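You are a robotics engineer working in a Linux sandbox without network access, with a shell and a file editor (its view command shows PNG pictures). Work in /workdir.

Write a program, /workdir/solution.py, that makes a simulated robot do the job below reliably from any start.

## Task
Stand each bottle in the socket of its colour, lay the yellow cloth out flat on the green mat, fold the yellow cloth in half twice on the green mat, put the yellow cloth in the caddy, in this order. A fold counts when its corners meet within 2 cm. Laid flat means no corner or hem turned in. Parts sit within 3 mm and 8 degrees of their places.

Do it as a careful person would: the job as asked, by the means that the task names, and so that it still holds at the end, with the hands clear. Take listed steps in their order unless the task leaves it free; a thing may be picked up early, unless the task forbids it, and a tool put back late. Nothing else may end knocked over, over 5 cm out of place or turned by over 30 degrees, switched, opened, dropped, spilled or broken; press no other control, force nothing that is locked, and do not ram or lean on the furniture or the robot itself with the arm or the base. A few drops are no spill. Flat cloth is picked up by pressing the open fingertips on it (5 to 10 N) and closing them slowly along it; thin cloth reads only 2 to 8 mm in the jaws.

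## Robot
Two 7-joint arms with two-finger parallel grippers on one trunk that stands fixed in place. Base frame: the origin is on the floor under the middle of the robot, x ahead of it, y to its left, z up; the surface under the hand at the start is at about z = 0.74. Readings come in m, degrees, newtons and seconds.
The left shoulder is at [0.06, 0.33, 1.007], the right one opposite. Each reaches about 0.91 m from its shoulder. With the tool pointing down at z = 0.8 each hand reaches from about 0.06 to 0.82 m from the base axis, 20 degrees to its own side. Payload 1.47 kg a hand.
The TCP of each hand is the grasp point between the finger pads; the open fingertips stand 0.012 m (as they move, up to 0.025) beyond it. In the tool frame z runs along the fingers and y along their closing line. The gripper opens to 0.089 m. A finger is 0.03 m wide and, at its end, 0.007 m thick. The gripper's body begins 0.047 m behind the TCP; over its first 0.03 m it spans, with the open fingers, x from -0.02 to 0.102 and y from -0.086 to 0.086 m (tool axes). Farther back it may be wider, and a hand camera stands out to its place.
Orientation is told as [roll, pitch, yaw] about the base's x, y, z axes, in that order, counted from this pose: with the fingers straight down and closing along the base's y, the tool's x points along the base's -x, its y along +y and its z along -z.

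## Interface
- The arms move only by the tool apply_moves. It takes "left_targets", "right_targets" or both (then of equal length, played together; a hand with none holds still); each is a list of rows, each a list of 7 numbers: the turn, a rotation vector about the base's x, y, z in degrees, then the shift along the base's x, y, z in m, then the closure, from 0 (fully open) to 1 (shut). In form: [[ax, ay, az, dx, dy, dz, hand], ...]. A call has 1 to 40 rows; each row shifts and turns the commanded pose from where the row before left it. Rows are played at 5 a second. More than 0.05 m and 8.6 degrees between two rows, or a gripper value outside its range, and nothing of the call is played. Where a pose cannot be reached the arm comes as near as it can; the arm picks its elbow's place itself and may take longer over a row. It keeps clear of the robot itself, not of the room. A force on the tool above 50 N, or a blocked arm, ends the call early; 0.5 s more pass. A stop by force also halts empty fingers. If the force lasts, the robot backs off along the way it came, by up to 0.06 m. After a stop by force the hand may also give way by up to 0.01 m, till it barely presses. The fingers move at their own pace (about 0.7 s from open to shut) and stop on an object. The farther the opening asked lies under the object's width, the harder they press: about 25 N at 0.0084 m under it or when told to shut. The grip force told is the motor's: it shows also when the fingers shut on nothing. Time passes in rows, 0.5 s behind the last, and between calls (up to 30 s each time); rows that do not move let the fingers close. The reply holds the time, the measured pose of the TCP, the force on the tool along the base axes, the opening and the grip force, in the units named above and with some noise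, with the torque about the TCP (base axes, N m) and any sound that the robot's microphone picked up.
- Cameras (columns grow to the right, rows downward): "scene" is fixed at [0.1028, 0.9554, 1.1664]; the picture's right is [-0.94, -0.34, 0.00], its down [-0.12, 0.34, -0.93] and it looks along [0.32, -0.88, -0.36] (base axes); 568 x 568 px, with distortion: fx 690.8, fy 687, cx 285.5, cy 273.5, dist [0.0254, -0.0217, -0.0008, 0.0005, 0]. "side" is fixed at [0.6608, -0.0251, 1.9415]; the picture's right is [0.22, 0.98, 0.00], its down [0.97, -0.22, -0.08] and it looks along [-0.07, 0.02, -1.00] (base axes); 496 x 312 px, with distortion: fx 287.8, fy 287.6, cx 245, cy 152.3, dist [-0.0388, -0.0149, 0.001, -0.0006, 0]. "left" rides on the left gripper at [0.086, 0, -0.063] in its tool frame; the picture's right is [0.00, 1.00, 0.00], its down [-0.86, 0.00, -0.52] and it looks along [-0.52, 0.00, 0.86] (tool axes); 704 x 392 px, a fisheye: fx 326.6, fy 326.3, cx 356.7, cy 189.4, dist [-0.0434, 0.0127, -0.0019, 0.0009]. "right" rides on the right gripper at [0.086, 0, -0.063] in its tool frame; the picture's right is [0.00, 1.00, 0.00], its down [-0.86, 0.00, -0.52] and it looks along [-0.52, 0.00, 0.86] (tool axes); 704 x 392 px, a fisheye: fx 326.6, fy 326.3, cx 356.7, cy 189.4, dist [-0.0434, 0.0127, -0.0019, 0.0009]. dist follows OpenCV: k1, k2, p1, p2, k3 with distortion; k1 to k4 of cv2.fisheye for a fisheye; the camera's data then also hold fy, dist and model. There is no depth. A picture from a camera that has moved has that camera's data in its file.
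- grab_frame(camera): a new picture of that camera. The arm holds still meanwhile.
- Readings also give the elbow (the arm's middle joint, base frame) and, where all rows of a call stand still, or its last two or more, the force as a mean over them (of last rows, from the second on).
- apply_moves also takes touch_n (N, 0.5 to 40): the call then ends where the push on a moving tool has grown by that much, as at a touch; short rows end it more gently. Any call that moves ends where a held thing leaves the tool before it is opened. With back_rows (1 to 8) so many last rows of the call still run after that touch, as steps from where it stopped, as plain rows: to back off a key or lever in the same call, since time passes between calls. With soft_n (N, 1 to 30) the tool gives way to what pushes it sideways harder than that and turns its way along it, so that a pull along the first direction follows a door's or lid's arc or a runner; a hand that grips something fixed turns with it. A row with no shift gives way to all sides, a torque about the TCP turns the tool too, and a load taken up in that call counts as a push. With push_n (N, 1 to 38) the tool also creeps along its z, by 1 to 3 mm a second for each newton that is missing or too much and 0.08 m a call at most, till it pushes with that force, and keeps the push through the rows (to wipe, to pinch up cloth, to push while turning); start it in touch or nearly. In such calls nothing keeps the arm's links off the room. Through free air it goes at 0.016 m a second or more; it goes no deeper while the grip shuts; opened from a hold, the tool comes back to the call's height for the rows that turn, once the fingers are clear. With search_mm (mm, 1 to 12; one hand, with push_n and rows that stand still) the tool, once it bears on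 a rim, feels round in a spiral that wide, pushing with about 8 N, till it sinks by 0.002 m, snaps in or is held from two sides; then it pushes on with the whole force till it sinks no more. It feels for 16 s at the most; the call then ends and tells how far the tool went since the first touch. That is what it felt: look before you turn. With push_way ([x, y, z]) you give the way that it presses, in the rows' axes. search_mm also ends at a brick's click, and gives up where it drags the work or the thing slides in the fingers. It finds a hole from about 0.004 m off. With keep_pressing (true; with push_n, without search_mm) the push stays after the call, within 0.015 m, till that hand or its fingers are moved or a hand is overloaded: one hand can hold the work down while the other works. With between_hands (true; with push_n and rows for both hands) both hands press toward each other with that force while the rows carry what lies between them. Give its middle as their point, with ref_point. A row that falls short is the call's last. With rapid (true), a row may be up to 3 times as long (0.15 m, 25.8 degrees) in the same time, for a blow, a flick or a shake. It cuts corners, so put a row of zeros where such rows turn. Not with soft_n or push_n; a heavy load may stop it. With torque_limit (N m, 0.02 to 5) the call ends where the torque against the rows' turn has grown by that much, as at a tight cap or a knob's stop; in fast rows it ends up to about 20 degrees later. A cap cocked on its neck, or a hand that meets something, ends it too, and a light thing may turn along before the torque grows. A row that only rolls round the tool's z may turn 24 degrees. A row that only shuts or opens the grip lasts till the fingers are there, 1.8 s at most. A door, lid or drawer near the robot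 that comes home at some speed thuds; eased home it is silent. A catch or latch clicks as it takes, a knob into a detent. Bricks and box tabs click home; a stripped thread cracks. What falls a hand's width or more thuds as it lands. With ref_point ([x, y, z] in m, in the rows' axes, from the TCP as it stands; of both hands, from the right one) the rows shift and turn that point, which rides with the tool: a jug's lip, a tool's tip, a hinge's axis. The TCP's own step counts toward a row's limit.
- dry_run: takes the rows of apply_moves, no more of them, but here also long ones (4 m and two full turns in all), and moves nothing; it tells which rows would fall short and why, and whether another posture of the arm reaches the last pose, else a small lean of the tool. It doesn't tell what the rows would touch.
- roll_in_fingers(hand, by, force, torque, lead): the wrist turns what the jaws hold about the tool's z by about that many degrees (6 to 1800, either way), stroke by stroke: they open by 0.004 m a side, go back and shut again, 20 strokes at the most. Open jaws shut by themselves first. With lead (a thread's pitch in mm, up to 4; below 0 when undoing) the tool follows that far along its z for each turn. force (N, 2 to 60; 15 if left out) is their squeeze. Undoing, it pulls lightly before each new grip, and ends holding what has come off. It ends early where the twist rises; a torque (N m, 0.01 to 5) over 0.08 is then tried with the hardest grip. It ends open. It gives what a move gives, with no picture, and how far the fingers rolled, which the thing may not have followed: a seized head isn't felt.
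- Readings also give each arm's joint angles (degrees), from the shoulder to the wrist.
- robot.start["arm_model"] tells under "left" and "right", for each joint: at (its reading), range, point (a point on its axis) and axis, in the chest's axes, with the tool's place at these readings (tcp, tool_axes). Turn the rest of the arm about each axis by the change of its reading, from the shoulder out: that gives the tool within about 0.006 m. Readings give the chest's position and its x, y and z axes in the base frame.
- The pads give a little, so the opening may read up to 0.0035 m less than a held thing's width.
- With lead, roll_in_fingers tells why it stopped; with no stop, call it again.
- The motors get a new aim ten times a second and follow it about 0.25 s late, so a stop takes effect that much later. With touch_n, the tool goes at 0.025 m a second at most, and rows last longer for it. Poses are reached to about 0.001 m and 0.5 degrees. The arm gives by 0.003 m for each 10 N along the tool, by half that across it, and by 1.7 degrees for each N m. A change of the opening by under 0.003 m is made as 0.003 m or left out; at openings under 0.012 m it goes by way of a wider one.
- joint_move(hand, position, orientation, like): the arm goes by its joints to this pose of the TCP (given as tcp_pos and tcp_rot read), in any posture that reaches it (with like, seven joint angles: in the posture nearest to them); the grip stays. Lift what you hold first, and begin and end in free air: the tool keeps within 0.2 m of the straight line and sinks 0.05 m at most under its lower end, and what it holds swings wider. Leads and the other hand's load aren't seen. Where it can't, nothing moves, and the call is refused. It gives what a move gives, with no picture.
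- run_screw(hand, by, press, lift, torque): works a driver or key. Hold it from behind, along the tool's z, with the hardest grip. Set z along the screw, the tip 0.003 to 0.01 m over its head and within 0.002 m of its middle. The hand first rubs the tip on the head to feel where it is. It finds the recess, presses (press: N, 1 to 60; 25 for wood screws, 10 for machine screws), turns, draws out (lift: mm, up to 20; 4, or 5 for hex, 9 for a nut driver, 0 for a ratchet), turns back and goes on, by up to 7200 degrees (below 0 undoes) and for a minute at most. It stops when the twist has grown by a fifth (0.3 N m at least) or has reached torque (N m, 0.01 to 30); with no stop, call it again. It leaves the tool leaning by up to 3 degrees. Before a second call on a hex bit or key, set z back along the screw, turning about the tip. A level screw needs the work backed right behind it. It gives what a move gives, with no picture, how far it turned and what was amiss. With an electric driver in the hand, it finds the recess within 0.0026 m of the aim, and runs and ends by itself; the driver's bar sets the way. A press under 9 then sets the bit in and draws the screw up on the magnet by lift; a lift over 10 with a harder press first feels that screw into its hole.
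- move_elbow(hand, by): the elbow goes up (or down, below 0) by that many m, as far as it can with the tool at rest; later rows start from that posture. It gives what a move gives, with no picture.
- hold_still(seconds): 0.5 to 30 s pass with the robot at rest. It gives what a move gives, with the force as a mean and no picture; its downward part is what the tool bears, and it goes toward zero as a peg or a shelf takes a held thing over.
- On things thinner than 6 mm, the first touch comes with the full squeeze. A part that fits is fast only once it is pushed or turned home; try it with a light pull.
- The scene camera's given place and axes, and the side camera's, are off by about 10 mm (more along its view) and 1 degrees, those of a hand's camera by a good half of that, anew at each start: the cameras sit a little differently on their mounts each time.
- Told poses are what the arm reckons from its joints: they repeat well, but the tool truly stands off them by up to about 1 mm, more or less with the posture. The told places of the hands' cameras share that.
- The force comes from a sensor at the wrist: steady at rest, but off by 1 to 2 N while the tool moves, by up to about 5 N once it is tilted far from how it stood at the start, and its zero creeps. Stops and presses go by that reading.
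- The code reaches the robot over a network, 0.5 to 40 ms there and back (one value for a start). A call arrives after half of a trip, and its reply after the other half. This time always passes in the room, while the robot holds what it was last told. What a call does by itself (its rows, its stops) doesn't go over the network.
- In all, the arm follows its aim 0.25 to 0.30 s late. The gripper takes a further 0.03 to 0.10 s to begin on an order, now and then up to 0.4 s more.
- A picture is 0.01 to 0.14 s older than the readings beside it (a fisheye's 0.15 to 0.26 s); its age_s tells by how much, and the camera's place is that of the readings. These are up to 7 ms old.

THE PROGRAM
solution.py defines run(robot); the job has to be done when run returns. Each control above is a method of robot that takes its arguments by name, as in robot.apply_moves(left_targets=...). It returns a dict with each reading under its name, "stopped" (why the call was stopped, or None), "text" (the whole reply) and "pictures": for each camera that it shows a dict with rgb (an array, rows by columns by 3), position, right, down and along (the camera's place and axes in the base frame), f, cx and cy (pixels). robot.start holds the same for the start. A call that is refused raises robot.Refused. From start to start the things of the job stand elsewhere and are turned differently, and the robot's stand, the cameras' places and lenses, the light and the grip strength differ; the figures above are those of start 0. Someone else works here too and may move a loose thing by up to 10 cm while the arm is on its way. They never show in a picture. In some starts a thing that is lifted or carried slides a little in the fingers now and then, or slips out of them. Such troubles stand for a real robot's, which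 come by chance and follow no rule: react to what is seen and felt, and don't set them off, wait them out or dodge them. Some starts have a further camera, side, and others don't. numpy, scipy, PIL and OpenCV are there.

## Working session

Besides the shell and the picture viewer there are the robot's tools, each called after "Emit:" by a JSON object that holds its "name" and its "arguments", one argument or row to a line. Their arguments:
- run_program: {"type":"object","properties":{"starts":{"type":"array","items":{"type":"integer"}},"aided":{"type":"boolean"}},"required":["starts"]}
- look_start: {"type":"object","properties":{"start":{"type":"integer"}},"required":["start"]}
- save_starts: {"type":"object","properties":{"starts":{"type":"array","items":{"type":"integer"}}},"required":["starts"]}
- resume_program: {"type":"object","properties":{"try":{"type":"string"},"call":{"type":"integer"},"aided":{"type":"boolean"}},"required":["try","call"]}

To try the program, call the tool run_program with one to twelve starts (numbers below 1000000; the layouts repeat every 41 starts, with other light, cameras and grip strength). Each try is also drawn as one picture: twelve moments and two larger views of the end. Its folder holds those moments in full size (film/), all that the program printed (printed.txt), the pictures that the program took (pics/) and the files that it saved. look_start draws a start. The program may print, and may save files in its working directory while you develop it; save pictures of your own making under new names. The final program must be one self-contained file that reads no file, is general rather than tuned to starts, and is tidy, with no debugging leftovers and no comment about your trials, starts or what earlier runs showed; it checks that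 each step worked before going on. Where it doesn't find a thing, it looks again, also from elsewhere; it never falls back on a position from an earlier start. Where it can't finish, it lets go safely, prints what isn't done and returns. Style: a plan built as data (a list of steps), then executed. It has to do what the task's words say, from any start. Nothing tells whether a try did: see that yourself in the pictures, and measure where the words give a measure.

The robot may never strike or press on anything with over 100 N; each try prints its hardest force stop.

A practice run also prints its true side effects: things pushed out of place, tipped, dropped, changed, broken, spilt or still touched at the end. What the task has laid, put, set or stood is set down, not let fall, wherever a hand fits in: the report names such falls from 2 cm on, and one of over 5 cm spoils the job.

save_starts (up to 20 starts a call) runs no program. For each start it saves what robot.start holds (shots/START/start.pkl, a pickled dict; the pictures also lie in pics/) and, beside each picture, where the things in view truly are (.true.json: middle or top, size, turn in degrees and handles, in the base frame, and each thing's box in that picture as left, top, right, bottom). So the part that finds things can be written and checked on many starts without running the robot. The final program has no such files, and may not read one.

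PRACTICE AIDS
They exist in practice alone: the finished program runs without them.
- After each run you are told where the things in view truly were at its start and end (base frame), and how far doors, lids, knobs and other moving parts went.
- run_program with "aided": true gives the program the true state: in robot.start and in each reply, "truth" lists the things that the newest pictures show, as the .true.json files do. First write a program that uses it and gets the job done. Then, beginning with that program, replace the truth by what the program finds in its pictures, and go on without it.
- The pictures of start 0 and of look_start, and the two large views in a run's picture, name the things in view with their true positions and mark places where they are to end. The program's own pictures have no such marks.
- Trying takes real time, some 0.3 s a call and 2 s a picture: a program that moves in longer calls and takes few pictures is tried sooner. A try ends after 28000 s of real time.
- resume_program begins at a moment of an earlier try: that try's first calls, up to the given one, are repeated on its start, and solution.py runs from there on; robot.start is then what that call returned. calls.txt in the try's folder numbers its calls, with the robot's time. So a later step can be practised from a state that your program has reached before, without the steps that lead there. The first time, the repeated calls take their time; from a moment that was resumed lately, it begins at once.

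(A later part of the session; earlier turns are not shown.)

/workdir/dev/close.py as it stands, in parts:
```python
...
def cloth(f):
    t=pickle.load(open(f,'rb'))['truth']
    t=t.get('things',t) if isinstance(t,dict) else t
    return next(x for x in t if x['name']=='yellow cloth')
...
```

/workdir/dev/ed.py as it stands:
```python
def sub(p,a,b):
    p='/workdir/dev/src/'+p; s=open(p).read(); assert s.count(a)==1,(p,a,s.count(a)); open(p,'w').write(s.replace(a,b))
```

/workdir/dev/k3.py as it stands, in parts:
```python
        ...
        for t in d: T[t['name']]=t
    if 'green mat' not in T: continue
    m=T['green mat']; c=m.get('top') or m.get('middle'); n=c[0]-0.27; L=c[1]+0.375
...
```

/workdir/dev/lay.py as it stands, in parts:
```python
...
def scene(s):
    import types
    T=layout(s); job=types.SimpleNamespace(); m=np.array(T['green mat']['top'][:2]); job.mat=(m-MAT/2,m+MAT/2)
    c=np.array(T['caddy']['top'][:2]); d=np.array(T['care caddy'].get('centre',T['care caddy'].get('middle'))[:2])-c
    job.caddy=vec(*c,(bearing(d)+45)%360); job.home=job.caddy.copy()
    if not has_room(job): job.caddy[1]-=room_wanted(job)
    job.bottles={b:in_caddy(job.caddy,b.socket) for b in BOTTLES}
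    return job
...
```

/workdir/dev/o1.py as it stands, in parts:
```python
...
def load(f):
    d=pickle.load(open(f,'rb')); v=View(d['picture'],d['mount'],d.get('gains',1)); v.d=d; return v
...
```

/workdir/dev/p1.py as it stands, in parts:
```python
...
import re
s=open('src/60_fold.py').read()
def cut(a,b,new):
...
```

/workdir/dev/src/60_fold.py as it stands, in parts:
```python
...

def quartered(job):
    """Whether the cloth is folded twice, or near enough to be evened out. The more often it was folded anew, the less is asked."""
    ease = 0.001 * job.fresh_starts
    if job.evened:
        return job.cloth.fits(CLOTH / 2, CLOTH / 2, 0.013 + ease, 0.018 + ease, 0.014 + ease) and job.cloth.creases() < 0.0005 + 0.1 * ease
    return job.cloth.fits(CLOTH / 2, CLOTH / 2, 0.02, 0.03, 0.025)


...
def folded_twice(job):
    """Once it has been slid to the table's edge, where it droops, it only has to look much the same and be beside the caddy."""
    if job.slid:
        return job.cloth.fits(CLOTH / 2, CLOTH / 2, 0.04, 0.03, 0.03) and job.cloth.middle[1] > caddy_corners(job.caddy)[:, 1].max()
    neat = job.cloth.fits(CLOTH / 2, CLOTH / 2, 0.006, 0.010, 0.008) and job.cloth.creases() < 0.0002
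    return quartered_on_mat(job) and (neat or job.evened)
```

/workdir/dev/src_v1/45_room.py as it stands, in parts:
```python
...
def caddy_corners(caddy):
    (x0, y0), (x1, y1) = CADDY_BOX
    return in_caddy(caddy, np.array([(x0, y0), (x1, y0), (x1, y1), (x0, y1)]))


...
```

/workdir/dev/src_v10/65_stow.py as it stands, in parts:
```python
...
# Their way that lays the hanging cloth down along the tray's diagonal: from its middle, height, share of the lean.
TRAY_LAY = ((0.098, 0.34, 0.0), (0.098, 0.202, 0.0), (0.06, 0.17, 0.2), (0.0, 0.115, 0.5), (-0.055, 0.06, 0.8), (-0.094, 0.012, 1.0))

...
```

```bash
cd /workdir/dev; cp -r src src_v11; python3 - <<'E'
from ed import sub
sub('60_fold.py','''    ease = 0.001 * job.fresh_starts
    if job.evened:''','''    ease = 0.001 * job.fresh_starts
    if not beside_caddy(job):
        return False
    if job.evened:''')
sub('60_fold.py','''def quartered(job):''','''def beside_caddy(job):
    return job.cloth.middle[1] > caddy_corners(job.caddy)[:, 1].max()


def quartered(job):''')
sub('60_fold.py','''0.04, 0.03, 0.03) and job.cloth.middle[1] > caddy_corners(job.caddy)[:, 1].max()''','''0.04, 0.03, 0.03) and beside_caddy(job)''')
import json,glob,collections
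G=collections.defaultdict(list)
for s in range(41):
    f=glob.glob('/workdir/shots/%d/pics/*side.true.json'%s)+glob.glob('/workdir/shots/%d/pics/*scene.true.json'%s)
    t=json.load(open(f[0])); t=t if isinstance(t,list) else t.get('things',t)
    m=[x for x in t if x['name']=='green mat'][0]; G[tuple((m.get('middle') or m.get('top'))[:2])].append(s)
print(dict(G))
E
sed -i 's/^LIMIT=.*/LIMIT=1000/' lim.py; cat lim.py; ./mk.sh dev/rep.py dev/lim.py; cat sm.py; cat src/45_room.py
```

```text
{(0.61, 0.125): [0, 8, 20, 24, 26, 28, 38, 39], (0.56, 0.125): [1, 2, 4, 5, 6, 7, 9, 10, 12, 13, 14, 15, 16, 17, 18, 21, 23, 25, 27, 29, 33, 35, 36, 37, 40], (0.51, 0.125): [3, 22, 30], (0.56, 0.025): [11], (0.51, 0.025): [19], (0.56, 0.075): [31], (0.51, 0.075): [32], (0.61, 0.025): [34]}
_sg=Arms.set_gap
def _sgap(self,hands,gap,rest=0):
    _sg(self,hands,gap,rest)
    if gap==0 and LAST[0]=='stow': print('# shut %.1f'%(1000*self.gap(hands[0])))
Arms.set_gap=_sgap
LIMIT=1000
_Quiet.SHOWN=('# real','Not done: put the caddy')
# sm.py RUNPREFIX [starts]: compact story of runs
import sys,glob,re
for r in sorted(glob.glob('/workdir/runs/%s_start*'%sys.argv[1])):
    if sys.argv[2:] and r.split('start')[1] not in sys.argv[2:]: continue
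    o=[]
    for l in open(r+'/log.txt'):
        l=l.strip()
        m=re.match(r'# look (\d+)\+* (\S+) A(\S+)(.*) t(\d+)',l)
        if m:
            n,s,A,x,t=m.groups(); g=lambda p:(re.search(p,x) or [0,''])[1]
            if s.startswith('spread'): o.append('sp%s'%A[-2:] if A<'1' else 'spF')
            elif s=='fold_first': o.append('\n  F1@%s[%s f%s d%s]'%(n,g(r'box ([\d ]+) f'),g(r' f(\d+)'),g(r' d ([\d ]+) xy')))
            elif s in('present_strip','bend_corner'): o.append('%s[r%s d%s]'%(s[0].upper(),g(r' r(-?\d+)'),g(r' d ([\d ]+) xy')))
            elif s in('slide_to_edge','slide_onto_mat'): o.append('%s[D%s]'%(s[-3:],g(r' D(\d+)')))
            elif s in('fold_second','even_out','stow','put_caddy_back'):
                b=g(r'box ([\d ]+) f').split() or ['','']
                o.append('%s@%s[%s-%s f%s c%s D%s]'%({'fold_second':'F2','even_out':'E','stow':'STOW','put_caddy_back':'BACK'}[s],n,b[0],b[-1],g(r' f(\d+)'),g(r' c(\d+)'),g(r' D(\d+)') or '/'+g(r' d ([\d ]+) xy')))
            elif s=='unfold' or s=='shake_out': o.append('%s%s'%('sh',A[-2:]))
            else: o.append({'pull_square':'sq','iron':'ir','draw':'dr','stand_bottle':'B','make_room':'room'}.get(s,s))
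        elif l.startswith('# TROUBLE'): o.append('!(%s)'%l[10:60])
        elif l.startswith('# pinched') and 'from 50' in l or l.startswith('# pinched') and len(l.split())==5: o.append('p'+l.split()[2])
        elif l.startswith('# shut'): o.append('g'+l.split()[2])
        elif l.startswith('== unfold'): o.append('\n  UNF t%s'%l.split()[-1].split('.')[0])
        elif l.startswith('Looking again'): o.append('!LA(%s)'%l[15:55])
        elif l.startswith('# real'): o.append('t%s %s'%(t,l[2:]))
        elif l.startswith('Not done: put the caddy'): o.append('NOTDONE')
    print(r.split('start')[1],' '.join(o))


# ---------------------------------------------------------------- making room

FREE_WALLS = (vec(-0.107, 0.0), vec(0.0, 0.118))        # the middles of the tray's walls that no socket stands at
CADDY_WEIGHT = vec(0.06, -0.05)                         # its centre of mass with the bottles in their sockets
LANE_WIDTH = CLOTH + 0.10


def wall_grips(job, way):
    """Hands and poses astride a wall of the tray, in line with the caddy's weight, the best first."""
    local = turned(way, -job.caddy[2])
    wall = max(FREE_WALLS, key=lambda w: abs(unit(w) @ local))
    normal = unit(wall)
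    in_line = CADDY_WEIGHT + local * ((wall - CADDY_WEIGHT) @ normal) / (local @ normal)
    bottles, options = bottle_points(job.bottles), []
    for along in np.linspace(-0.07, 0.07, 15):
        spot = wall + along * across(normal)
        tip = at(in_caddy(job.caddy, spot), RIM - 0.012)
        near_cloth = job.cloth.covers(tip[:2] + 0.025 * heading(np.arange(0, 360, 30))).any()
        for hand in HANDS:
            for yaw in bearing(across(normal)) + job.caddy[2] + np.arange(-720, 720, 180):
                pose = Pose(tip, yaw, gap=0.02)
                ends = (pose, pose.shifted(np.append(way, 0)))
                if yaw_fits(hand, pose, 40) and all(slack(hand, p) > 0 for p in ends) and clearance(pose, bottles) > 0.006:
                    astray = max(abs(p.tip[1] - np.clip(p.tip[1], *OWN_SIDE[hand])) for p in ends)
                    cost = norm(spot - in_line) + astray + 0.1 * near_cloth + 1e-4 * abs(yaw - easy_yaw(hand, tip))
                    options.append((cost, hand, pose))
    return [option[1:] for option in sorted(options, key=lambda o: o[0])]


def slide_caddy(job, way):
    """Takes the caddy by its wall, slides it that far and looks where it has come to."""
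    arms, grips_found = job.arms, wall_grips(job, way)
    if not grips_found:
        raise Trouble("the hands can't get at the caddy's wall")
    hand, pose = grips_found[0]
    job.rest(OTHER[hand])
    job.rise(hand, height=HOVER)
    end = pose.shifted(np.append(way, 0))
    arms.tuck(hand, [above(hand, pose), pose, end])
    arms.go({hand: [above(hand, pose), pose.shifted(0.03 * UP)]})
    if arms.meets(hand, pose, 4):
        raise Trouble("the hand met something at the caddy's wall")
    arms.set_gap([hand], 0.0)
    job.bottles = {}
    arms.go({hand: replace(end, gap=0.0)}, step=0.006, rest=1)
    arms.set_gap([hand], pose.gap)
    arms.go({hand: [end.shifted(0.04 * UP), above(hand, end)]})
    job.caddy = job.caddy + np.append(way, 0)
    job.look_at_caddy(hand)


def room_wanted(job):
    """How far to the right the caddy has to go to leave the cloth a lane."""
    ys = caddy_corners(job.caddy)[:, 1]
    return min(ys.max() - (job.mat[1][1] - LANE_WIDTH), ys.min() - job.mat[0][1] + 0.003)


def make_room(job):
    job.home = job.caddy if job.home is None else job.home
    slide_caddy(job, vec(0, -room_wanted(job)))


def has_room(job):
    return room_wanted(job) < 0.012


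def put_caddy_back(job):
    slide_caddy(job, (job.home - job.caddy)[:2])


def caddy_is_back(job):
    return stowed(job) and (job.home is None or norm((job.home - job.caddy)[:2]) < 0.015)
```

View /workdir/runs/160_start159/film.png

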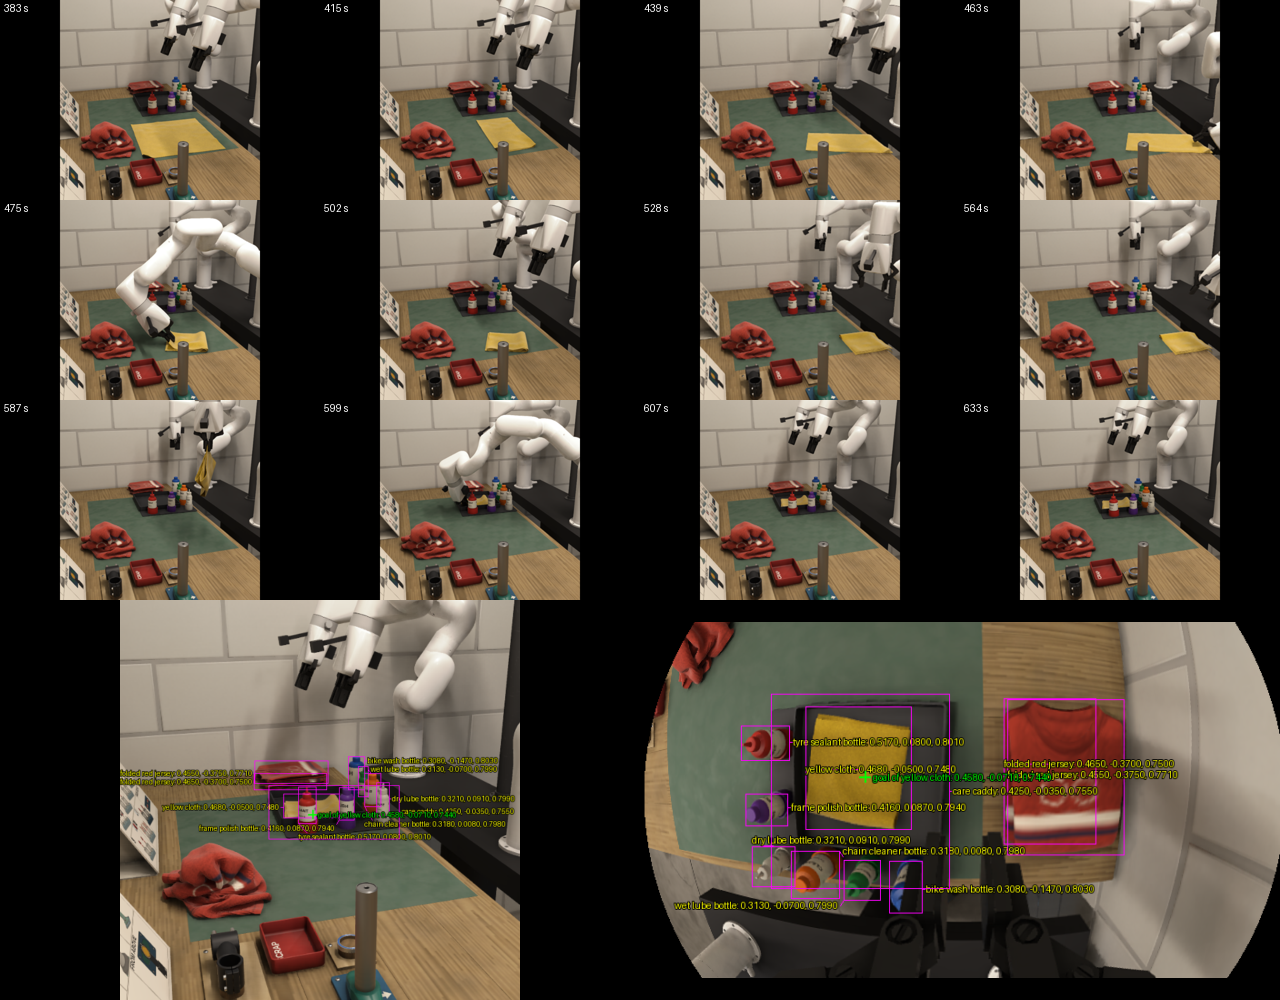

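```bash
cd /workdir/dev; python3 - <<'E'
from ed import sub
sub('65_stow.py','TRAY_LAY = ((0.098, 0.34, 0.0), (0.098, 0.202, 0.0), (0.06, 0.17, 0.2), (0.0, 0.115, 0.5), (-0.055, 0.06, 0.8), (-0.094, 0.012, 1.0))','TRAY_LAY = ((0.104, 0.34, 0.0), (0.104, 0.202, 0.0), (0.068, 0.17, 0.2), (0.01, 0.115, 0.5), (-0.045, 0.06, 0.8), (-0.083, 0.012, 1.0))')
E
./mk.sh dev/rep.py dev/lim.py
```

```text
(no output)
```

Emit:
{"name": "run_program", "arguments": {
  "starts": [208,224,216,239,227,205,225,210,214,218,221,232],
  "aided": true
}}

```text
start 208: the program ran to its end; ended at 316 s after 169 calls; force stops 0; side effects: none; picture: runs/161_start208/film.png
truly, at the start (base frame, m): bike wash bottle middle [0.318, -0.117, 0.803], turned -110.0 degrees; wet lube bottle middle [0.31, -0.039, 0.799], turned -97.0 degrees; chain cleaner bottle middle [0.32, 0.035, 0.798], turned -84.0 degrees; dry lube bottle middle [0.422, 0.037, 0.799], turned -70.0 degrees; frame polish bottle middle [0.415, -0.035, 0.794], turned -70.0 degrees; tyre sealant bottle middle [0.424, -0.115, 0.801], turned -70.0 degrees; yellow cloth middle [0.466, 0.319, 0.761], its own corners [[0.502, 0.196, 0.743], [0.498, 0.315, 0.741], [0.348, 0.428, 0.741], [0.551, 0.316, 0.746]], 30% lying open; green mat top [0.51, 0.125, 0.74], turned -90.0 degrees; caddy top [0.375, -0.041, 0.744], turned -90.0 degrees; folded red jersey middle [0.405, -0.375, 0.771], turned -89.0 degrees; folded red jersey middle [0.415, -0.371, 0.75], turned -91.0 degrees; care caddy middle [0.41, -0.075, 0.755], turned -90.0 degrees
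truly, at the end (base frame, m): bike wash bottle middle [0.39, -0.01, 0.767], turned -75.0 degrees; wet lube bottle middle [0.31, -0.039, 0.799], turned -97.0 degrees; chain cleaner bottle middle [0.32, 0.035, 0.798], turned -84.0 degrees; dry lube bottle middle [0.519, -0.194, 0.799], turned -70.0 degrees; frame polish bottle middle [0.424, -0.195, 0.794], turned -70.0 degrees; tyre sealant bottle middle [0.325, -0.195, 0.801], turned -70.0 degrees; yellow cloth middle [0.466, 0.319, 0.761], its own corners [[0.502, 0.196, 0.743], [0.498, 0.315, 0.741], [0.348, 0.428, 0.741], [0.551, 0.316, 0.746]], 30% lying open; green mat top [0.51, 0.125, 0.74], turned -90.0 degrees; caddy top [0.375, -0.041, 0.744], turned -90.0 degrees; care caddy middle [0.41, -0.075, 0.755], turned -90.0 degrees; folded red jersey middle [0.405, -0.375, 0.771], turned -89.0 degrees; folded red jersey middle [0.415, -0.371, 0.75], turned -91.0 degrees
Not done: put the caddy back in its place
# real 376

start 224: the program ran to its end; ended at 718 s after 464 calls; force stops 0; side effects: none; picture: runs/161_start224/film.png
truly, at the start (base frame, m): bike wash bottle middle [0.318, -0.217, 0.803], turned -110.0 degrees; wet lube bottle middle [0.31, -0.139, 0.799], turned -97.0 degrees; chain cleaner bottle middle [0.32, -0.065, 0.798], turned -84.0 degrees; dry lube bottle middle [0.422, -0.063, 0.799], turned -70.0 degrees; frame polish bottle middle [0.415, -0.135, 0.794], turned -70.0 degrees; tyre sealant bottle middle [0.424, -0.215, 0.801], turned -70.0 degrees; yellow cloth middle [0.449, 0.246, 0.758], its own corners [[0.466, 0.093, 0.743], [0.447, 0.229, 0.741], [0.354, 0.35, 0.741], [0.551, 0.265, 0.741]], 31% lying open; green mat top [0.51, 0.025, 0.74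], turned -90.0 degrees; caddy top [0.375, -0.141, 0.744], turned -90.0 degrees; folded red jersey middle [0.405, -0.475, 0.771], turned -89.0 degrees; care caddy middle [0.41, -0.175, 0.755], turned -90.0 degrees; folded red jersey middle [0.415, -0.47, 0.75], turned -91.0 degrees; red junior jersey middle [0.723, 0.25, 0.772], its own corners (two of the hem, then the upper outer ends) [[0.644, 0.245, 0.741], [0.716, 0.253, 0.741], [0.772, 0.151, 0.741], [0.668, 0.326, 0.741]], the middle of its top edge [0.807, 0.227, 0.745], 21% lying open; pedal leaflet middle [0.924, -0.085, 0.873], turned -90.0 degrees
truly, at the end (base frame, m): bike wash bottle middle [0.52, -0.056, 0.803], turned -109.0 degrees; wet lube bottle middle [0.52, -0.134, 0.799], turned -97.0 degrees; chain cleaner bottle middle [0.52, -0.211, 0.798], turned -84.0 degrees; dry lube bottle middle [0.52, -0.294, 0.799], turned -70.0 degrees; frame polish bottle middle [0.425, -0.296, 0.794], turned -70.0 degrees; tyre sealant bottle middle [0.325, -0.295, 0.801], turned -70.0 degrees; yellow cloth middle [0.339, 0.428, 0.74], its own corners [[0.513, 0.439, 0.741], [0.219, 0.552, 0.741], [0.218, 0.556, 0.742], [0.51, 0.441, 0.744]], 50% lying open; green mat top [0.51, 0.025, 0.74], turned -90.0 degrees; caddy top [0.375, -0.141, 0.744], turned -90.0 degrees; new bearing middle [0.538, 0.513, 0.762], turned -90.0 degrees; red steerer sleeve middle [0.54, 0.73, 0.765], turned -90.0 degrees
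Not done: put the caddy back in its place
# real 871

start 216: the program ran to its end; ended at 660 s after 352 calls; force stops 0; side effects: none; picture: runs/161_start216/film.png
truly, at the start (base frame, m): bike wash bottle middle [0.345, -0.081, 0.803], turned -118.0 degrees; wet lube bottle middle [0.349, -0.002, 0.799], turned -106.0 degrees; chain cleaner bottle middle [0.369, 0.069, 0.798], turned -93.0 degrees; dry lube bottle middle [0.471, 0.056, 0.799], turned -79.0 degrees; frame polish bottle middle [0.453, -0.014, 0.794], turned -79.0 degrees; tyre sealant bottle middle [0.45, -0.094, 0.801], turned -79.0 degrees; yellow cloth middle [0.494, 0.226, 0.759], its own corners [[0.526, 0.11, 0.741], [0.522, 0.229, 0.741], [0.371, 0.315, 0.741], [0.597, 0.242, 0.741]], 31% lying open; green mat top [0.56, 0.025, 0.74], turned -90.0 degrees; caddy top [0.412, -0.014, 0.744], turned -99.0 degrees; care caddy middle [0.442, -0.053, 0.755], turned -99.0 degrees; folded red jersey middle [0.455, -0.475, 0.771], turned -89.0 degrees; folded red jersey middle [0.465, -0.47, 0.75], turned -91.0 degrees; red junior jersey middle [0.773, 0.25, 0.772], its own corners (two of the hem, then the upper outer ends) [[0.694, 0.245, 0.741], [0.766, 0.254, 0.741], [0.822, 0.151, 0.741], [0.718, 0.326, 0.741]], the middle of its top edge [0.857, 0.227, 0.745], 21% lying open
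truly, at the end (base frame, m): bike wash bottle middle [0.568, 0.041, 0.803], turned -118.0 degrees; wet lube bottle middle [0.558, -0.034, 0.799], turned -106.0 degrees; chain cleaner bottle middle [0.546, -0.112, 0.798], turned -92.0 degrees; dry lube bottle middle [0.534, -0.194, 0.799], turned -78.0 degrees; frame polish bottle middle [0.441, -0.182, 0.794], turned -78.0 degrees; tyre sealant bottle middle [0.342, -0.166, 0.801], turned -78.0 degrees; yellow cloth middle [0.398, -0.02, 0.748], its own corners [[0.348, 0.075, 0.745], [0.349, 0.065, 0.753], [0.35, 0.074, 0.755], [0.347, 0.071, 0.747]], 26% lying open; green mat top [0.56, 0.025, 0.74], turned -90.0 degrees; caddy top [0.413, -0.022, 0.744], turned -98.0 degrees; care caddy middle [0.443, -0.061, 0.755], turned -98.0 degrees; folded red jersey middle [0.455, -0.475, 0.771], turned -89.0 degrees; folded red jersey middle [0.465, -0.47, 0.75], turned -91.0 degrees
# real 1008

start 239: the program ran to its end; ended at 719 s after 454 calls; force stops 0; side effects: none; picture: runs/161_start239/film.png
truly, at the start (base frame, m): bike wash bottle middle [0.418, -0.217, 0.803], turned -110.0 degrees; wet lube bottle middle [0.41, -0.139, 0.799], turned -97.0 degrees; chain cleaner bottle middle [0.42, -0.065, 0.798], turned -84.0 degrees; dry lube bottle middle [0.522, -0.063, 0.799], turned -70.0 degrees; frame polish bottle middle [0.515, -0.135, 0.794], turned -70.0 degrees; tyre sealant bottle middle [0.524, -0.215, 0.801], turned -70.0 degrees; yellow cloth middle [0.558, 0.262, 0.763], its own corners [[0.592, 0.138, 0.741], [0.581, 0.264, 0.741], [0.445, 0.378, 0.745], [0.622, 0.255, 0.748]], 25% lying open; green mat top [0.61, 0.025, 0.74], turned -90.0 degrees; caddy top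 [0.475, -0.141, 0.744], turned -90.0 degrees; folded red jersey middle [0.505, -0.474, 0.771], turned -89.0 degrees; care caddy middle [0.51, -0.175, 0.755], turned -90.0 degrees; folded red jersey middle [0.515, -0.47, 0.75], turned -91.0 degrees
truly, at the end (base frame, m): bike wash bottle middle [0.62, -0.058, 0.803], turned -109.0 degrees; wet lube bottle middle [0.621, -0.133, 0.799], turned -97.0 degrees; chain cleaner bottle middle [0.62, -0.212, 0.798], turned -84.0 degrees; dry lube bottle middle [0.62, -0.295, 0.799], turned -70.0 degrees; frame polish bottle middle [0.525, -0.295, 0.794], turned -70.0 degrees; tyre sealant bottle middle [0.425, -0.295, 0.801], turned -70.0 degrees; yellow cloth middle [0.429, 0.433, 0.74], its own corners [[0.592, 0.444, 0.754], [0.317, 0.547, 0.75], [0.311, 0.53, 0.737], [0.6, 0.444, 0.742]], 48% lying open; green mat top [0.61, 0.025, 0.74], turned -90.0 degrees; caddy top [0.475, -0.141, 0.744], turned -90.0 degrees; new bearing middle [0.638, 0.513, 0.762], turned -90.0 degrees; red steerer sleeve middle [0.64, 0.73, 0.765], turned -90.0 degrees
Not done: put the caddy back in its place
# real 962

start 227: the program ran to its end; ended at 688 s after 372 calls; force stops 0; side effects: none; picture: runs/161_start227/film.png
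truly, at the start (base frame, m): bike wash bottle middle [0.409, 0.133, 0.803], turned 163.0 degrees; wet lube bottle middle [0.487, 0.144, 0.799], turned 175.0 degrees; chain cleaner bottle middle [0.561, 0.137, 0.798], turned -172.0 degrees; dry lube bottle middle [0.567, 0.036, 0.799], turned -158.0 degrees; frame polish bottle middle [0.495, 0.04, 0.794], turned -158.0 degrees; tyre sealant bottle middle [0.416, 0.027, 0.801], turned -158.0 degrees; yellow cloth middle [0.445, 0.326, 0.759], its own corners [[0.469, 0.197, 0.741], [0.473, 0.329, 0.741], [0.335, 0.42, 0.741], [0.556, 0.359, 0.741]], 32% lying open; green mat top [0.51, 0.125, 0.74], turned -90.0 degrees; caddy top [0.488, 0.079, 0.744], turned -178.0 degrees; care caddy middle [0.455, 0.043, 0.755], turned -178.0 degrees; red junior jersey middle [0.723, 0.349, 0.772], its own corners (two of the hem, then the upper outer ends) [[0.644, 0.345, 0.741], [0.716, 0.353, 0.741], [0.772, 0.251, 0.741], [0.668, 0.426, 0.741]], the middle of its top edge [0.807, 0.327, 0.745], 21% lying open; folded red jersey middle [0.405, -0.375, 0.771], turned -89.0 degrees; folded red jersey middle [0.415, -0.371, 0.75], turned -91.0 degrees; pedal leaflet middle [0.924, 0.015, 0.873], turned -90.0 degrees
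truly, at the end (base frame, m): bike wash bottle middle [0.578, -0.069, 0.803], turned 163.0 degrees; wet lube bottle middle [0.504, -0.073, 0.799], turned 176.0 degrees; chain cleaner bottle middle [0.424, -0.076, 0.798], turned -171.0 degrees; dry lube bottle middle [0.341, -0.08, 0.799], turned -158.0 degrees; frame polish bottle middle [0.336, 0.016, 0.794], turned -158.0 degrees; tyre sealant bottle middle [0.332, 0.116, 0.801], turned -157.0 degrees; yellow cloth middle [0.478, 0.071, 0.749], its own corners [[0.408, 0.143, 0.756], [0.413, 0.141, 0.745], [0.405, 0.155, 0.747], [0.405, 0.147, 0.748]], 26% lying open; green mat top [0.51, 0.125, 0.74], turned -90.0 degrees; caddy top [0.488, 0.072, 0.744], turned -177.0 degrees; care caddy middle [0.456, 0.035, 0.755], turned -177.0 degrees; folded red jersey middle [0.405, -0.375, 0.771], turned -89.0 degrees; folded red jersey middle [0.415, -0.371, 0.75], turned -91.0 degrees
# real 1019

start 205: the program ran to its end; ended at 801 s after 397 calls; force stops 1, the hardest at 69 N; side effects: none; picture: runs/161_start205/film.png
truly, at the start (base frame, m): bike wash bottle middle [0.401, -0.023, 0.803], turned -105.0 degrees; wet lube bottle middle [0.386, 0.054, 0.799], turned -92.0 degrees; chain cleaner bottle middle [0.39, 0.129, 0.798], turned -79.0 degrees; dry lube bottle middle [0.491, 0.14, 0.799], turned -65.0 degrees; frame polish bottle middle [0.491, 0.067, 0.794], turned -65.0 degrees; tyre sealant bottle middle [0.506, -0.011, 0.801], turned -65.0 degrees; yellow cloth middle [0.545, 0.326, 0.759], its own corners [[0.568, 0.193, 0.742], [0.572, 0.33, 0.741], [0.435, 0.42, 0.741], [0.656, 0.359, 0.741]], 32% lying open; green mat top [0.61, 0.125, 0.74], turned -90.0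 degrees; caddy top [0.451, 0.058, 0.744], turned -85.0 degrees; folded red jersey middle [0.505, -0.374, 0.771], turned -89.0 degrees; folded red jersey middle [0.515, -0.37, 0.75], turned -91.0 degrees; care caddy middle [0.489, 0.027, 0.755], turned -85.0 degrees
truly, at the end (base frame, m): bike wash bottle middle [0.584, 0.145, 0.803], turned -105.0 degrees; wet lube bottle middle [0.59, 0.07, 0.799], turned -93.0 degrees; chain cleaner bottle middle [0.596, -0.008, 0.798], turned -79.0 degrees; dry lube bottle middle [0.601, -0.093, 0.799], turned -66.0 degrees; frame polish bottle middle [0.507, -0.1, 0.794], turned -66.0 degrees; tyre sealant bottle middle [0.407, -0.107, 0.801], turned -66.0 degrees; yellow cloth middle [0.432, 0.046, 0.748], its own corners [[0.357, 0.126, 0.747], [0.364, 0.117, 0.755], [0.362, 0.124, 0.754], [0.358, 0.122, 0.755]], 26% lying open; green mat top [0.61, 0.125, 0.74], turned -90.0 degrees; caddy top [0.446, 0.05, 0.744], turned -86.0 degrees; care caddy middle [0.484, 0.019, 0.755], turned -86.0 degrees; folded red jersey middle [0.505, -0.374, 0.771], turned -89.0 degrees; folded red jersey middle [0.515, -0.37, 0.75], turned -91.0 degrees
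# real 1337

start 225: the program ran to its end; ended at 809 s after 507 calls; force stops 0; side effects: none; picture: runs/161_start225/film.png
truly, at the start (base frame, m): bike wash bottle middle [0.538, 0.152, 0.803], turned 164.0 degrees; wet lube bottle middle [0.615, 0.165, 0.799], turned 177.0 degrees; chain cleaner bottle middle [0.69, 0.16, 0.798], turned -170.0 degrees; dry lube bottle middle [0.699, 0.059, 0.799], turned -156.0 degrees; frame polish bottle middle [0.626, 0.061, 0.794], turned -156.0 degrees; tyre sealant bottle middle [0.547, 0.047, 0.801], turned -156.0 degrees; yellow cloth middle [0.544, 0.33, 0.76], its own corners [[0.581, 0.218, 0.741], [0.575, 0.329, 0.741], [0.422, 0.417, 0.741], [0.648, 0.344, 0.741]], 31% lying open; green mat top [0.61, 0.125, 0.74], turned -90.0 degrees; care caddy middle [0.586, 0.063, 0.755], turned -176.0 degrees; folded red jersey middle [0.505, -0.374, 0.771], turned -89.0 degrees; folded red jersey middle [0.515, -0.37, 0.75], turned -91.0 degrees; red junior jersey middle [0.823, 0.35, 0.772], its own corners (two of the hem, then the upper outer ends) [[0.744, 0.345, 0.741], [0.816, 0.354, 0.741], [0.872, 0.251, 0.741], [0.768, 0.427, 0.741]], the middle of its top edge [0.907, 0.327, 0.745], 21% lying open
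truly, at the end (base frame, m): bike wash bottle middle [0.711, -0.169, 0.803], turned 164.0 degrees; wet lube bottle middle [0.636, -0.174, 0.799], turned 176.0 degrees; chain cleaner bottle middle [0.558, -0.178, 0.798], turned -171.0 degrees; dry lube bottle middle [0.474, -0.183, 0.799], turned -156.0 degrees; frame polish bottle middle [0.469, -0.089, 0.794], turned -157.0 degrees; tyre sealant bottle middle [0.463, 0.012, 0.801], turned -157.0 degrees; yellow cloth middle [0.435, 0.43, 0.74], its own corners [[0.605, 0.439, 0.746], [0.315, 0.555, 0.742], [0.312, 0.558, 0.744], [0.594, 0.436, 0.762]], 49% lying open; green mat top [0.61, 0.125, 0.74], turned -90.0 degrees; caddy top [0.619, -0.029, 0.744], turned -176.0 degrees; new bearing middle [0.638, 0.613, 0.762], turned -90.0 degrees; scrap tin middle [0.725, 0.575, 0.754], turned -90.0 degrees
Not done: put the caddy back in its place
# real 1143

start 210: the program ran to its end; ended at 1013 s after 537 calls; force stops 0; side effects: none; picture: runs/161_start210/film.png
truly, at the start (base frame, m): bike wash bottle middle [0.347, -0.031, 0.803], turned -106.0 degrees; wet lube bottle middle [0.334, 0.046, 0.799], turned -94.0 degrees; chain cleaner bottle middle [0.34, 0.121, 0.798], turned -81.0 degrees; dry lube bottle middle [0.441, 0.129, 0.799], turned -67.0 degrees; frame polish bottle middle [0.439, 0.056, 0.794], turned -67.0 degrees; tyre sealant bottle middle [0.452, -0.023, 0.801], turned -67.0 degrees; yellow cloth middle [0.495, 0.326, 0.759], its own corners [[0.512, 0.181, 0.741], [0.522, 0.33, 0.741], [0.385, 0.42, 0.741], [0.606, 0.359, 0.741]], 32% lying open; green mat top [0.56, 0.125, 0.74], turned -90.0 degrees; caddy top [0.399, 0.048, 0.744], turned -87.0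 degrees; care caddy middle [0.436, 0.016, 0.755], turned -87.0 degrees; folded red jersey middle [0.455, -0.375, 0.771], turned -89.0 degrees; folded red jersey middle [0.465, -0.37, 0.75], turned -91.0 degrees
truly, at the end (base frame, m): bike wash bottle middle [0.539, 0.053, 0.803], turned -106.0 degrees; wet lube bottle middle [0.545, -0.023, 0.799], turned -94.0 degrees; chain cleaner bottle middle [0.548, -0.101, 0.798], turned -81.0 degrees; dry lube bottle middle [0.553, -0.184, 0.799], turned -67.0 degrees; frame polish bottle middle [0.458, -0.19, 0.794], turned -67.0 degrees; tyre sealant bottle middle [0.358, -0.196, 0.801], turned -68.0 degrees; yellow cloth middle [0.505, 0.339, 0.754], its own corners [[0.348, 0.437, 0.743], [0.595, 0.342, 0.741], [0.401, 0.284, 0.749], [0.588, 0.353, 0.755]], 35% lying open; green mat top [0.56, 0.125, 0.74], turned -90.0 degrees; caddy top [0.4, -0.04, 0.744], turned -87.0 degrees; new bearing middle [0.588, 0.613, 0.762], turned -90.0 degrees; care caddy middle [0.436, -0.072, 0.755], turned -87.0 degrees; scrap tin middle [0.675, 0.575, 0.754], turned -90.0 degrees
Not done: put the caddy back in its place
# real 1939

start 214: the program ran to its end; ended at 1033 s after 511 calls; force stops 0; side effects: none; picture: runs/161_start214/film.png
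truly, at the start (base frame, m): bike wash bottle middle [0.368, -0.117, 0.803], turned -110.0 degrees; wet lube bottle middle [0.36, -0.039, 0.799], turned -97.0 degrees; chain cleaner bottle middle [0.37, 0.035, 0.798], turned -84.0 degrees; dry lube bottle middle [0.472, 0.037, 0.799], turned -70.0 degrees; frame polish bottle middle [0.465, -0.035, 0.794], turned -70.0 degrees; tyre sealant bottle middle [0.474, -0.115, 0.801], turned -70.0 degrees; yellow cloth middle [0.53, 0.347, 0.764], its own corners [[0.528, 0.196, 0.748], [0.522, 0.344, 0.741], [0.491, 0.457, 0.745], [0.565, 0.316, 0.769]], 19% lying open; green mat top [0.56, 0.125, 0.74], turned -90.0 degrees; caddy top [0.425, -0.041, 0.744], turned -90.0 degrees; folded red jersey middle [0.455, -0.375, 0.771], turned -89.0 degrees; folded red jersey middle [0.465, -0.371, 0.75], turned -91.0 degrees; care caddy middle [0.46, -0.075, 0.755], turned -90.0 degrees
truly, at the end (base frame, m): bike wash bottle middle [0.569, 0.039, 0.803], turned -107.0 degrees; wet lube bottle middle [0.569, -0.037, 0.799], turned -97.0 degrees; chain cleaner bottle middle [0.568, -0.115, 0.798], turned -76.0 degrees; dry lube bottle middle [0.567, -0.198, 0.799], turned -70.0 degrees; frame polish bottle middle [0.472, -0.198, 0.794], turned -70.0 degrees; tyre sealant bottle middle [0.371, -0.196, 0.801], turned -65.0 degrees; yellow cloth middle [0.454, 0.313, 0.743], its own corners [[0.522, 0.161, 0.76], [0.521, 0.158, 0.755], [0.526, 0.47, 0.748], [0.522, 0.459, 0.749]], 49% lying open; green mat top [0.56, 0.125, 0.74], turned -90.0 degrees; caddy top [0.423, -0.043, 0.744], turned -91.0 degrees; new bearing middle [0.588, 0.613, 0.762], turned -90.0 degrees; care caddy middle [0.458, -0.078, 0.755], turned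 -91.0 degrees; scrap tin middle [0.675, 0.575, 0.754], turned -90.0 degrees
Not done: put the caddy back in its place
# real 2216

start 218: the program ran to its end; ended at 958 s after 506 calls; force stops 21, the hardest at 78 N; side effects: care cloth is still touched; picture: runs/161_start218/film.png
truly, at the start (base frame, m): bike wash bottle middle [0.368, -0.117, 0.803], turned -110.0 degrees; wet lube bottle middle [0.36, -0.039, 0.799], turned -97.0 degrees; chain cleaner bottle middle [0.37, 0.035, 0.798], turned -84.0 degrees; dry lube bottle middle [0.472, 0.037, 0.799], turned -70.0 degrees; frame polish bottle middle [0.465, -0.035, 0.794], turned -70.0 degrees; tyre sealant bottle middle [0.474, -0.115, 0.801], turned -70.0 degrees; yellow cloth middle [0.524, 0.317, 0.761], its own corners [[0.558, 0.201, 0.741], [0.548, 0.315, 0.741], [0.408, 0.442, 0.741], [0.594, 0.307, 0.741]], 30% lying open; green mat top [0.56, 0.125, 0.74], turned -90.0 degrees; caddy top [0.425, -0.041, 0.744], turned -90.0 degrees; folded red jersey middle [0.455, -0.375, 0.771], turned -89.0 degrees; folded red jersey middle [0.465, -0.371, 0.75], turned -91.0 degrees; care caddy middle [0.46, -0.075, 0.755], turned -90.0 degrees
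truly, at the end (base frame, m): bike wash bottle middle [0.569, 0.04, 0.803], turned -111.0 degrees; wet lube bottle middle [0.567, -0.035, 0.799], turned -98.0 degrees; chain cleaner bottle middle [0.566, -0.114, 0.798], turned -85.0 degrees; dry lube bottle middle [0.565, -0.197, 0.799], turned -69.0 degrees; frame polish bottle middle [0.47, -0.197, 0.794], turned -66.0 degrees; tyre sealant bottle middle [0.369, -0.195, 0.801], turned -65.0 degrees; yellow cloth middle [0.38, 0.436, 0.74], its own corners [[0.549, 0.456, 0.741], [0.55, 0.444, 0.747], [0.259, 0.557, 0.732], [0.253, 0.546, 0.752]], 48% lying open; green mat top [0.56, 0.125, 0.74], turned -90.0 degrees; caddy top [0.422, -0.042, 0.744], turned -91.0 degrees; folded red jersey middle [0.455, -0.375, 0.771], turned -89.0 degrees; folded red jersey middle [0.465, -0.371, 0.75], turned -91.0 degrees; new bearing middle [0.588, 0.613, 0.762], turned -90.0 degrees; care caddy middle [0.456, -0.076, 0.755], turned -91.0 degrees; scrap tin middle [0.675, 0.575, 0.754], turned -90.0 degrees
Not done: put the caddy back in its place
# real 1410

start 221: the program ran to its end; ended at 642 s after 353 calls; force stops 0; side effects: none; picture: runs/161_start221/film.png
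truly, at the start (base frame, m): bike wash bottle middle [0.368, -0.117, 0.803], turned -110.0 degrees; wet lube bottle middle [0.36, -0.039, 0.799], turned -97.0 degrees; chain cleaner bottle middle [0.37, 0.035, 0.798], turned -84.0 degrees; dry lube bottle middle [0.472, 0.037, 0.799], turned -70.0 degrees; frame polish bottle middle [0.465, -0.035, 0.794], turned -70.0 degrees; tyre sealant bottle middle [0.474, -0.115, 0.801], turned -70.0 degrees; yellow cloth middle [0.479, 0.331, 0.758], its own corners [[0.496, 0.178, 0.746], [0.489, 0.331, 0.741], [0.365, 0.436, 0.741], [0.586, 0.336, 0.741]], 32% lying open; green mat top [0.56, 0.125, 0.74], turned -90.0 degrees; caddy top [0.425, -0.041, 0.744], turned -90.0 degrees; folded red jersey middle [0.455, -0.375, 0.771], turned -89.0 degrees; folded red jersey middle [0.465, -0.371, 0.75], turned -91.0 degrees; care caddy middle [0.46, -0.075, 0.755], turned -90.0 degrees
truly, at the end (base frame, m): bike wash bottle middle [0.569, 0.043, 0.803], turned -109.0 degrees; wet lube bottle middle [0.57, -0.034, 0.799], turned -97.0 degrees; chain cleaner bottle middle [0.569, -0.11, 0.798], turned -90.0 degrees; dry lube bottle middle [0.569, -0.194, 0.799], turned -70.0 degrees; frame polish bottle middle [0.474, -0.195, 0.794], turned -70.0 degrees; tyre sealant bottle middle [0.374, -0.196, 0.801], turned -69.0 degrees; yellow cloth middle [0.412, -0.048, 0.748], its own corners [[0.351, 0.033, 0.765], [0.35, 0.031, 0.745], [0.346, 0.036, 0.749], [0.349, 0.028, 0.752]], 26% lying open; green mat top [0.56, 0.125, 0.74], turned -90.0 degrees; caddy top [0.425, -0.041, 0.744], turned -90.0 degrees; folded red jersey middle [0.455, -0.375, 0.771], turned -89.0 degrees; care caddy middle [0.46, -0.075, 0.755],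 turned -90.0 degrees; folded red jersey middle [0.465, -0.371, 0.75], turned -91.0 degrees
# real 955

start 232: the program ran to its end; ended at 778 s after 454 calls; force stops 9, the hardest at 75 N; side effects: none; picture: runs/161_start232/film.png
truly, at the start (base frame, m): bike wash bottle middle [0.515, 0.075, 0.803], turned 72.0 degrees; wet lube bottle middle [0.525, -0.003, 0.799], turned 85.0 degrees; chain cleaner bottle middle [0.518, -0.077, 0.798], turned 98.0 degrees; dry lube bottle middle [0.416, -0.082, 0.799], turned 112.0 degrees; frame polish bottle middle [0.42, -0.01, 0.794], turned 112.0 degrees; tyre sealant bottle middle [0.409, 0.07, 0.801], turned 112.0 degrees; yellow cloth middle [0.495, 0.326, 0.759], its own corners [[0.518, 0.19, 0.744], [0.523, 0.329, 0.741], [0.385, 0.42, 0.741], [0.606, 0.359, 0.741]], 32% lying open; green mat top [0.56, 0.125, 0.74], turned -90.0 degrees; caddy top [0.46, -0.003, 0.744], turned 92.0 degrees; folded red jersey middle [0.455, -0.375, 0.771], turned -89.0 degrees; folded red jersey middle [0.465, -0.371, 0.75], turned -91.0 degrees; care caddy middle [0.424, 0.03, 0.755], turned 92.0 degrees
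truly, at the end (base frame, m): bike wash bottle middle [0.317, -0.196, 0.803], turned 72.0 degrees; wet lube bottle middle [0.314, -0.119, 0.799], turned 85.0 degrees; chain cleaner bottle middle [0.312, -0.041, 0.798], turned 98.0 degrees; dry lube bottle middle [0.309, 0.043, 0.799], turned 112.0 degrees; frame polish bottle middle [0.404, 0.047, 0.794], turned 112.0 degrees; tyre sealant bottle middle [0.503, 0.051, 0.801], turned 112.0 degrees; yellow cloth middle [0.367, 0.434, 0.736], its own corners [[0.535, 0.461, 0.742], [0.532, 0.463, 0.747], [0.246, 0.549, 0.712], [0.269, 0.537, 0.705]], 45% lying open; green mat top [0.56, 0.125, 0.74], turned -90.0 degrees; caddy top [0.459, -0.106, 0.744], turned 92.0 degrees; folded red jersey middle [0.455, -0.375, 0.771], turned -89.0 degrees; folded red jersey middle [0.465, -0.371, 0.75], turned -91.0 degrees; new bearing middle [0.588, 0.613, 0.762], turned -90.0 degrees; care caddy middle [0.423, -0.073, 0.755], turned 92.0 degrees
Not done: put the caddy back in its place
# real 1148
```

```bash
cd /workdir/dev; python3 sm.py 161 | sed -e 's/ p[0-9.]*//g' | cut -c1-900
```

```text
205 B room sp57 sp90 spF dr ir sq 
  F1@42[156 162 315 318 f8 d9 20] !(present_strip stopped in row 8 (right hand): the a) P[r224 d9 20] P[r2 d6 20] F2@48[158-160 f3 c0 D12] dge[D14] !(stow stopped in row 6 (left hand): the force on th) STOW@54[152-160 f7 c0 D18] dge[D14] g5.6 STOW@60[153-167 f9 c0 D14] BACK@64[159-165 f8 c0 D14] t800 real 1337
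208 !(stand_bottle the blue bottle slid in the fingers t) !(survey a bottle is not to be seen ['red', 'purple') !LA(a bottle is not to be seen) !(survey a bottle is not to be seen ['red', 'purple') !LA(a bottle is not to be seen) !(survey a bottle is not to be seen ['red', 'purple') !LA(a bottle is not to be seen) !(survey a bottle is not to be seen ['red', 'purple') !LA(a bottle is not to be seen) NOTDONE t800 real 376
210 B room spF dr ir sq sq 
  F1@40[158 159 316 320 f5 d5 36] P[r2 d5 31] F2@44[158-163 f5 c46 D31] dge[D35] g10.8 STOW@50[133-164 f13 c0 D32] 
  UNF t685 sh33 sp42 sp48 sp50 sp50 sp50 sh34 NOTDONE t1013 real 1939
214 !(stand_bottle the orange bottle slid in the fingers) B sp86 !(flatten the cloth slipped from the fingers t396) sp34 !(flatten the cloth slipped from the fingers t432) sp28 sp46 sh25 sp47 sp49 sp37 sp34 sh33 sp63 sp92 spF dr ir sq 
  F1@60[159 161 314 317 f10 d6 12] NOTDONE t1032 real 2216
216 B room sp99 dr ir sq 
  F1@38[159 161 314 317 f3 d6 6] P[r1 d6 6] F2@42[157-165 f5 c0 D10] mat[D11] dge[D14] g4.6 STOW@50[153-166 f5 c0 D13] BACK@54[151-163 f4 c0 D13] t660 real 1008
218 !(stand_bottle theurple bottle slid in the fingers) B sp47 sp90 spF dr ir 
  F1@52[159 161 314 319 f7 d17 24] P[r5 d13 22] !(fold_second stopped in row 5 (left hand): the forc) !LA(stopped in row 2 (left hand): the force ) F2@56[150-331 f15 c D/13 24] !(fold_second stopped in row 5 (left hand): the forc) !LA(stopped in row 1 (left hand): the force ) F2@58[149-331 f13 c D/13 24] !(fold_second stopped in row 5 (left hand): the forc) F2@60[150-332 f14 c D/13 22] !(fold_second stopped in row 3 (left hand): the forc) !LA(stopped in row 1 (left hand): the force ) F2@62[149-319 f8 c D/14 17] !(fold_second stopped in row 5 (left hand): the forc) !LA(stopped in row 2 (left hand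): the force ) !LA(stopped in row 2 (left hand): the force ) !LA(stopped in row 2 (left hand): the force ) !LA(stopped in row 2 (left hand): the force ) NOTDONE t919 real 1410
221 !(stand_bottle the orange bottle slid in the fingers) B spF dr ir 
  F1@34[158 160 317 320 f5 d14 24] P[r4 d13 21] F2@38[158-160 f4 c18 D30] dge[D31] dge[D30] g5.2 STOW@46[151-167 f11 c0 D20] t642 real 955
224 B spF dr ir sq 
  F1@34[160 163 317 318 f5 d5 5] P[r1 d4 5] !(fold_second an arm fell short of its way t467) F2@38[157-331 f16 c D/4 5] !(fold_second an arm fell short of its way t502) F2@40[157-330 f15 c D/4 5] !(fold_second an arm fell short of its way t534) F2@42[156-331 f15 c D/4 5] !(fold_second an arm fell short of its way t568) F2@44[157-331 f16 c D/4 5] !(fold_second an arm fell short of its way t602) F2@46[156-330 f15 c D/4 5] !(fold_second an arm fell short of its way t637) F2@48[157-331 f16 c D/4 5] !(fold_second an arm fell short of its way t669) F2@50[157-331 f15 c D/4 5] !(fold_second an arm fell short of its way t701) F2@52[157-331 f15 c D/4 5] NOTDONE t717 real 871
225 B room sp52 sp88 spF dr ir sq sq sq 
  F1@46[156 160 313 315 f8 d5 20] P[r3 d5 20] !(fold_second an arm fell short of its way t563) F2@50[154-326 f9 c D/5 20] !(fold_second an arm fell short of its way t596) F2@52[155-327 f10 c D/5 20] !(fold_second an arm fell short of its way t629) F2@54[155-326 f9 c D/5 20] !(fold_second an arm fell short of its way t661) F2@56[155-328 f11 c D/5 20] !(fold_second an arm fell short of its way t695) F2@58[155-328 f10 c D/5 20] !(fold_second an arm fell short of its way t728) F2@60[155-326 f9 c D/5 20] !(fold_second an arm fell short of its way t761) F2@62[154-326 f9 c D/5 20] !(fold_second an arm fell short of its way t793) F2@64[156-326 f10 c D/5 20] NOTDONE t809 real 1143
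227 !(stand_bottle the green bottle slid in the fingers ) B room spF dr ir ir dr 
  F1@42[159 162 319 320 f6 d8 26] P[r4 d8 23] F2@46[157-160 f5 c5 D12] dge[D17] g3.9 STOW@52[143-177 f6 c0 D16] BACK@56[152-174 f10 c3 D16] t687 real 1019
232 !(survey a bottle is not to be seen ['red', 'purple') !LA(a bottle is not to be seen) !(survey a bottle is not to be seen ['red', 'purple') !LA(a bottle is not to be seen) B room spF dr ir dr spF dr dr sq ir sq sq 
  F1@78[157 161 313 316 f5 d5 46] P[r2 d5 46] !(fold_second stopped in row 3 (left hand): the forc) !LA(stopped in row 2 (left hand): the force ) !LA(stopped in row 1 (left hand): the force ) !LA(stopped in row 1 (left hand): the force ) !LA(stopped in row 1 (left hand): the force ) NOTDONE t733 real 1148
239 B sp63 spF sq 
  F1@32[157 159 308 317 f10 d14 22] P[r6 d14 21] P[r1 d14 22] !(fold_second an arm fell short of its way t482) F2@38[156-319 f15 c D/14 22] !(fold_second an arm fell short of its way t514) F2@40[158-318 f14 c D/14 22] !(fold_second an arm fell short of its way t543) F2@42[157-318 f15 c D/14 22] !(fold_second an arm fell short of its way t576) F2@44[158-318 f15 c D/14 22] !(fold_second an arm fell short of its way t608) F2@46[157-318 f14 c D/14 22] !(fold_second an arm fell short of its way t641) F2@48[156-319 f14 c D/14 22] !(fold_second an arm fell short of its way t673) F2@50[157-319 f15 c D/14 22] !(fold_second an arm fell short of its way t703) F2@52[158-319 f15 c D/14 22] NOTDONE t719 real 962
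```

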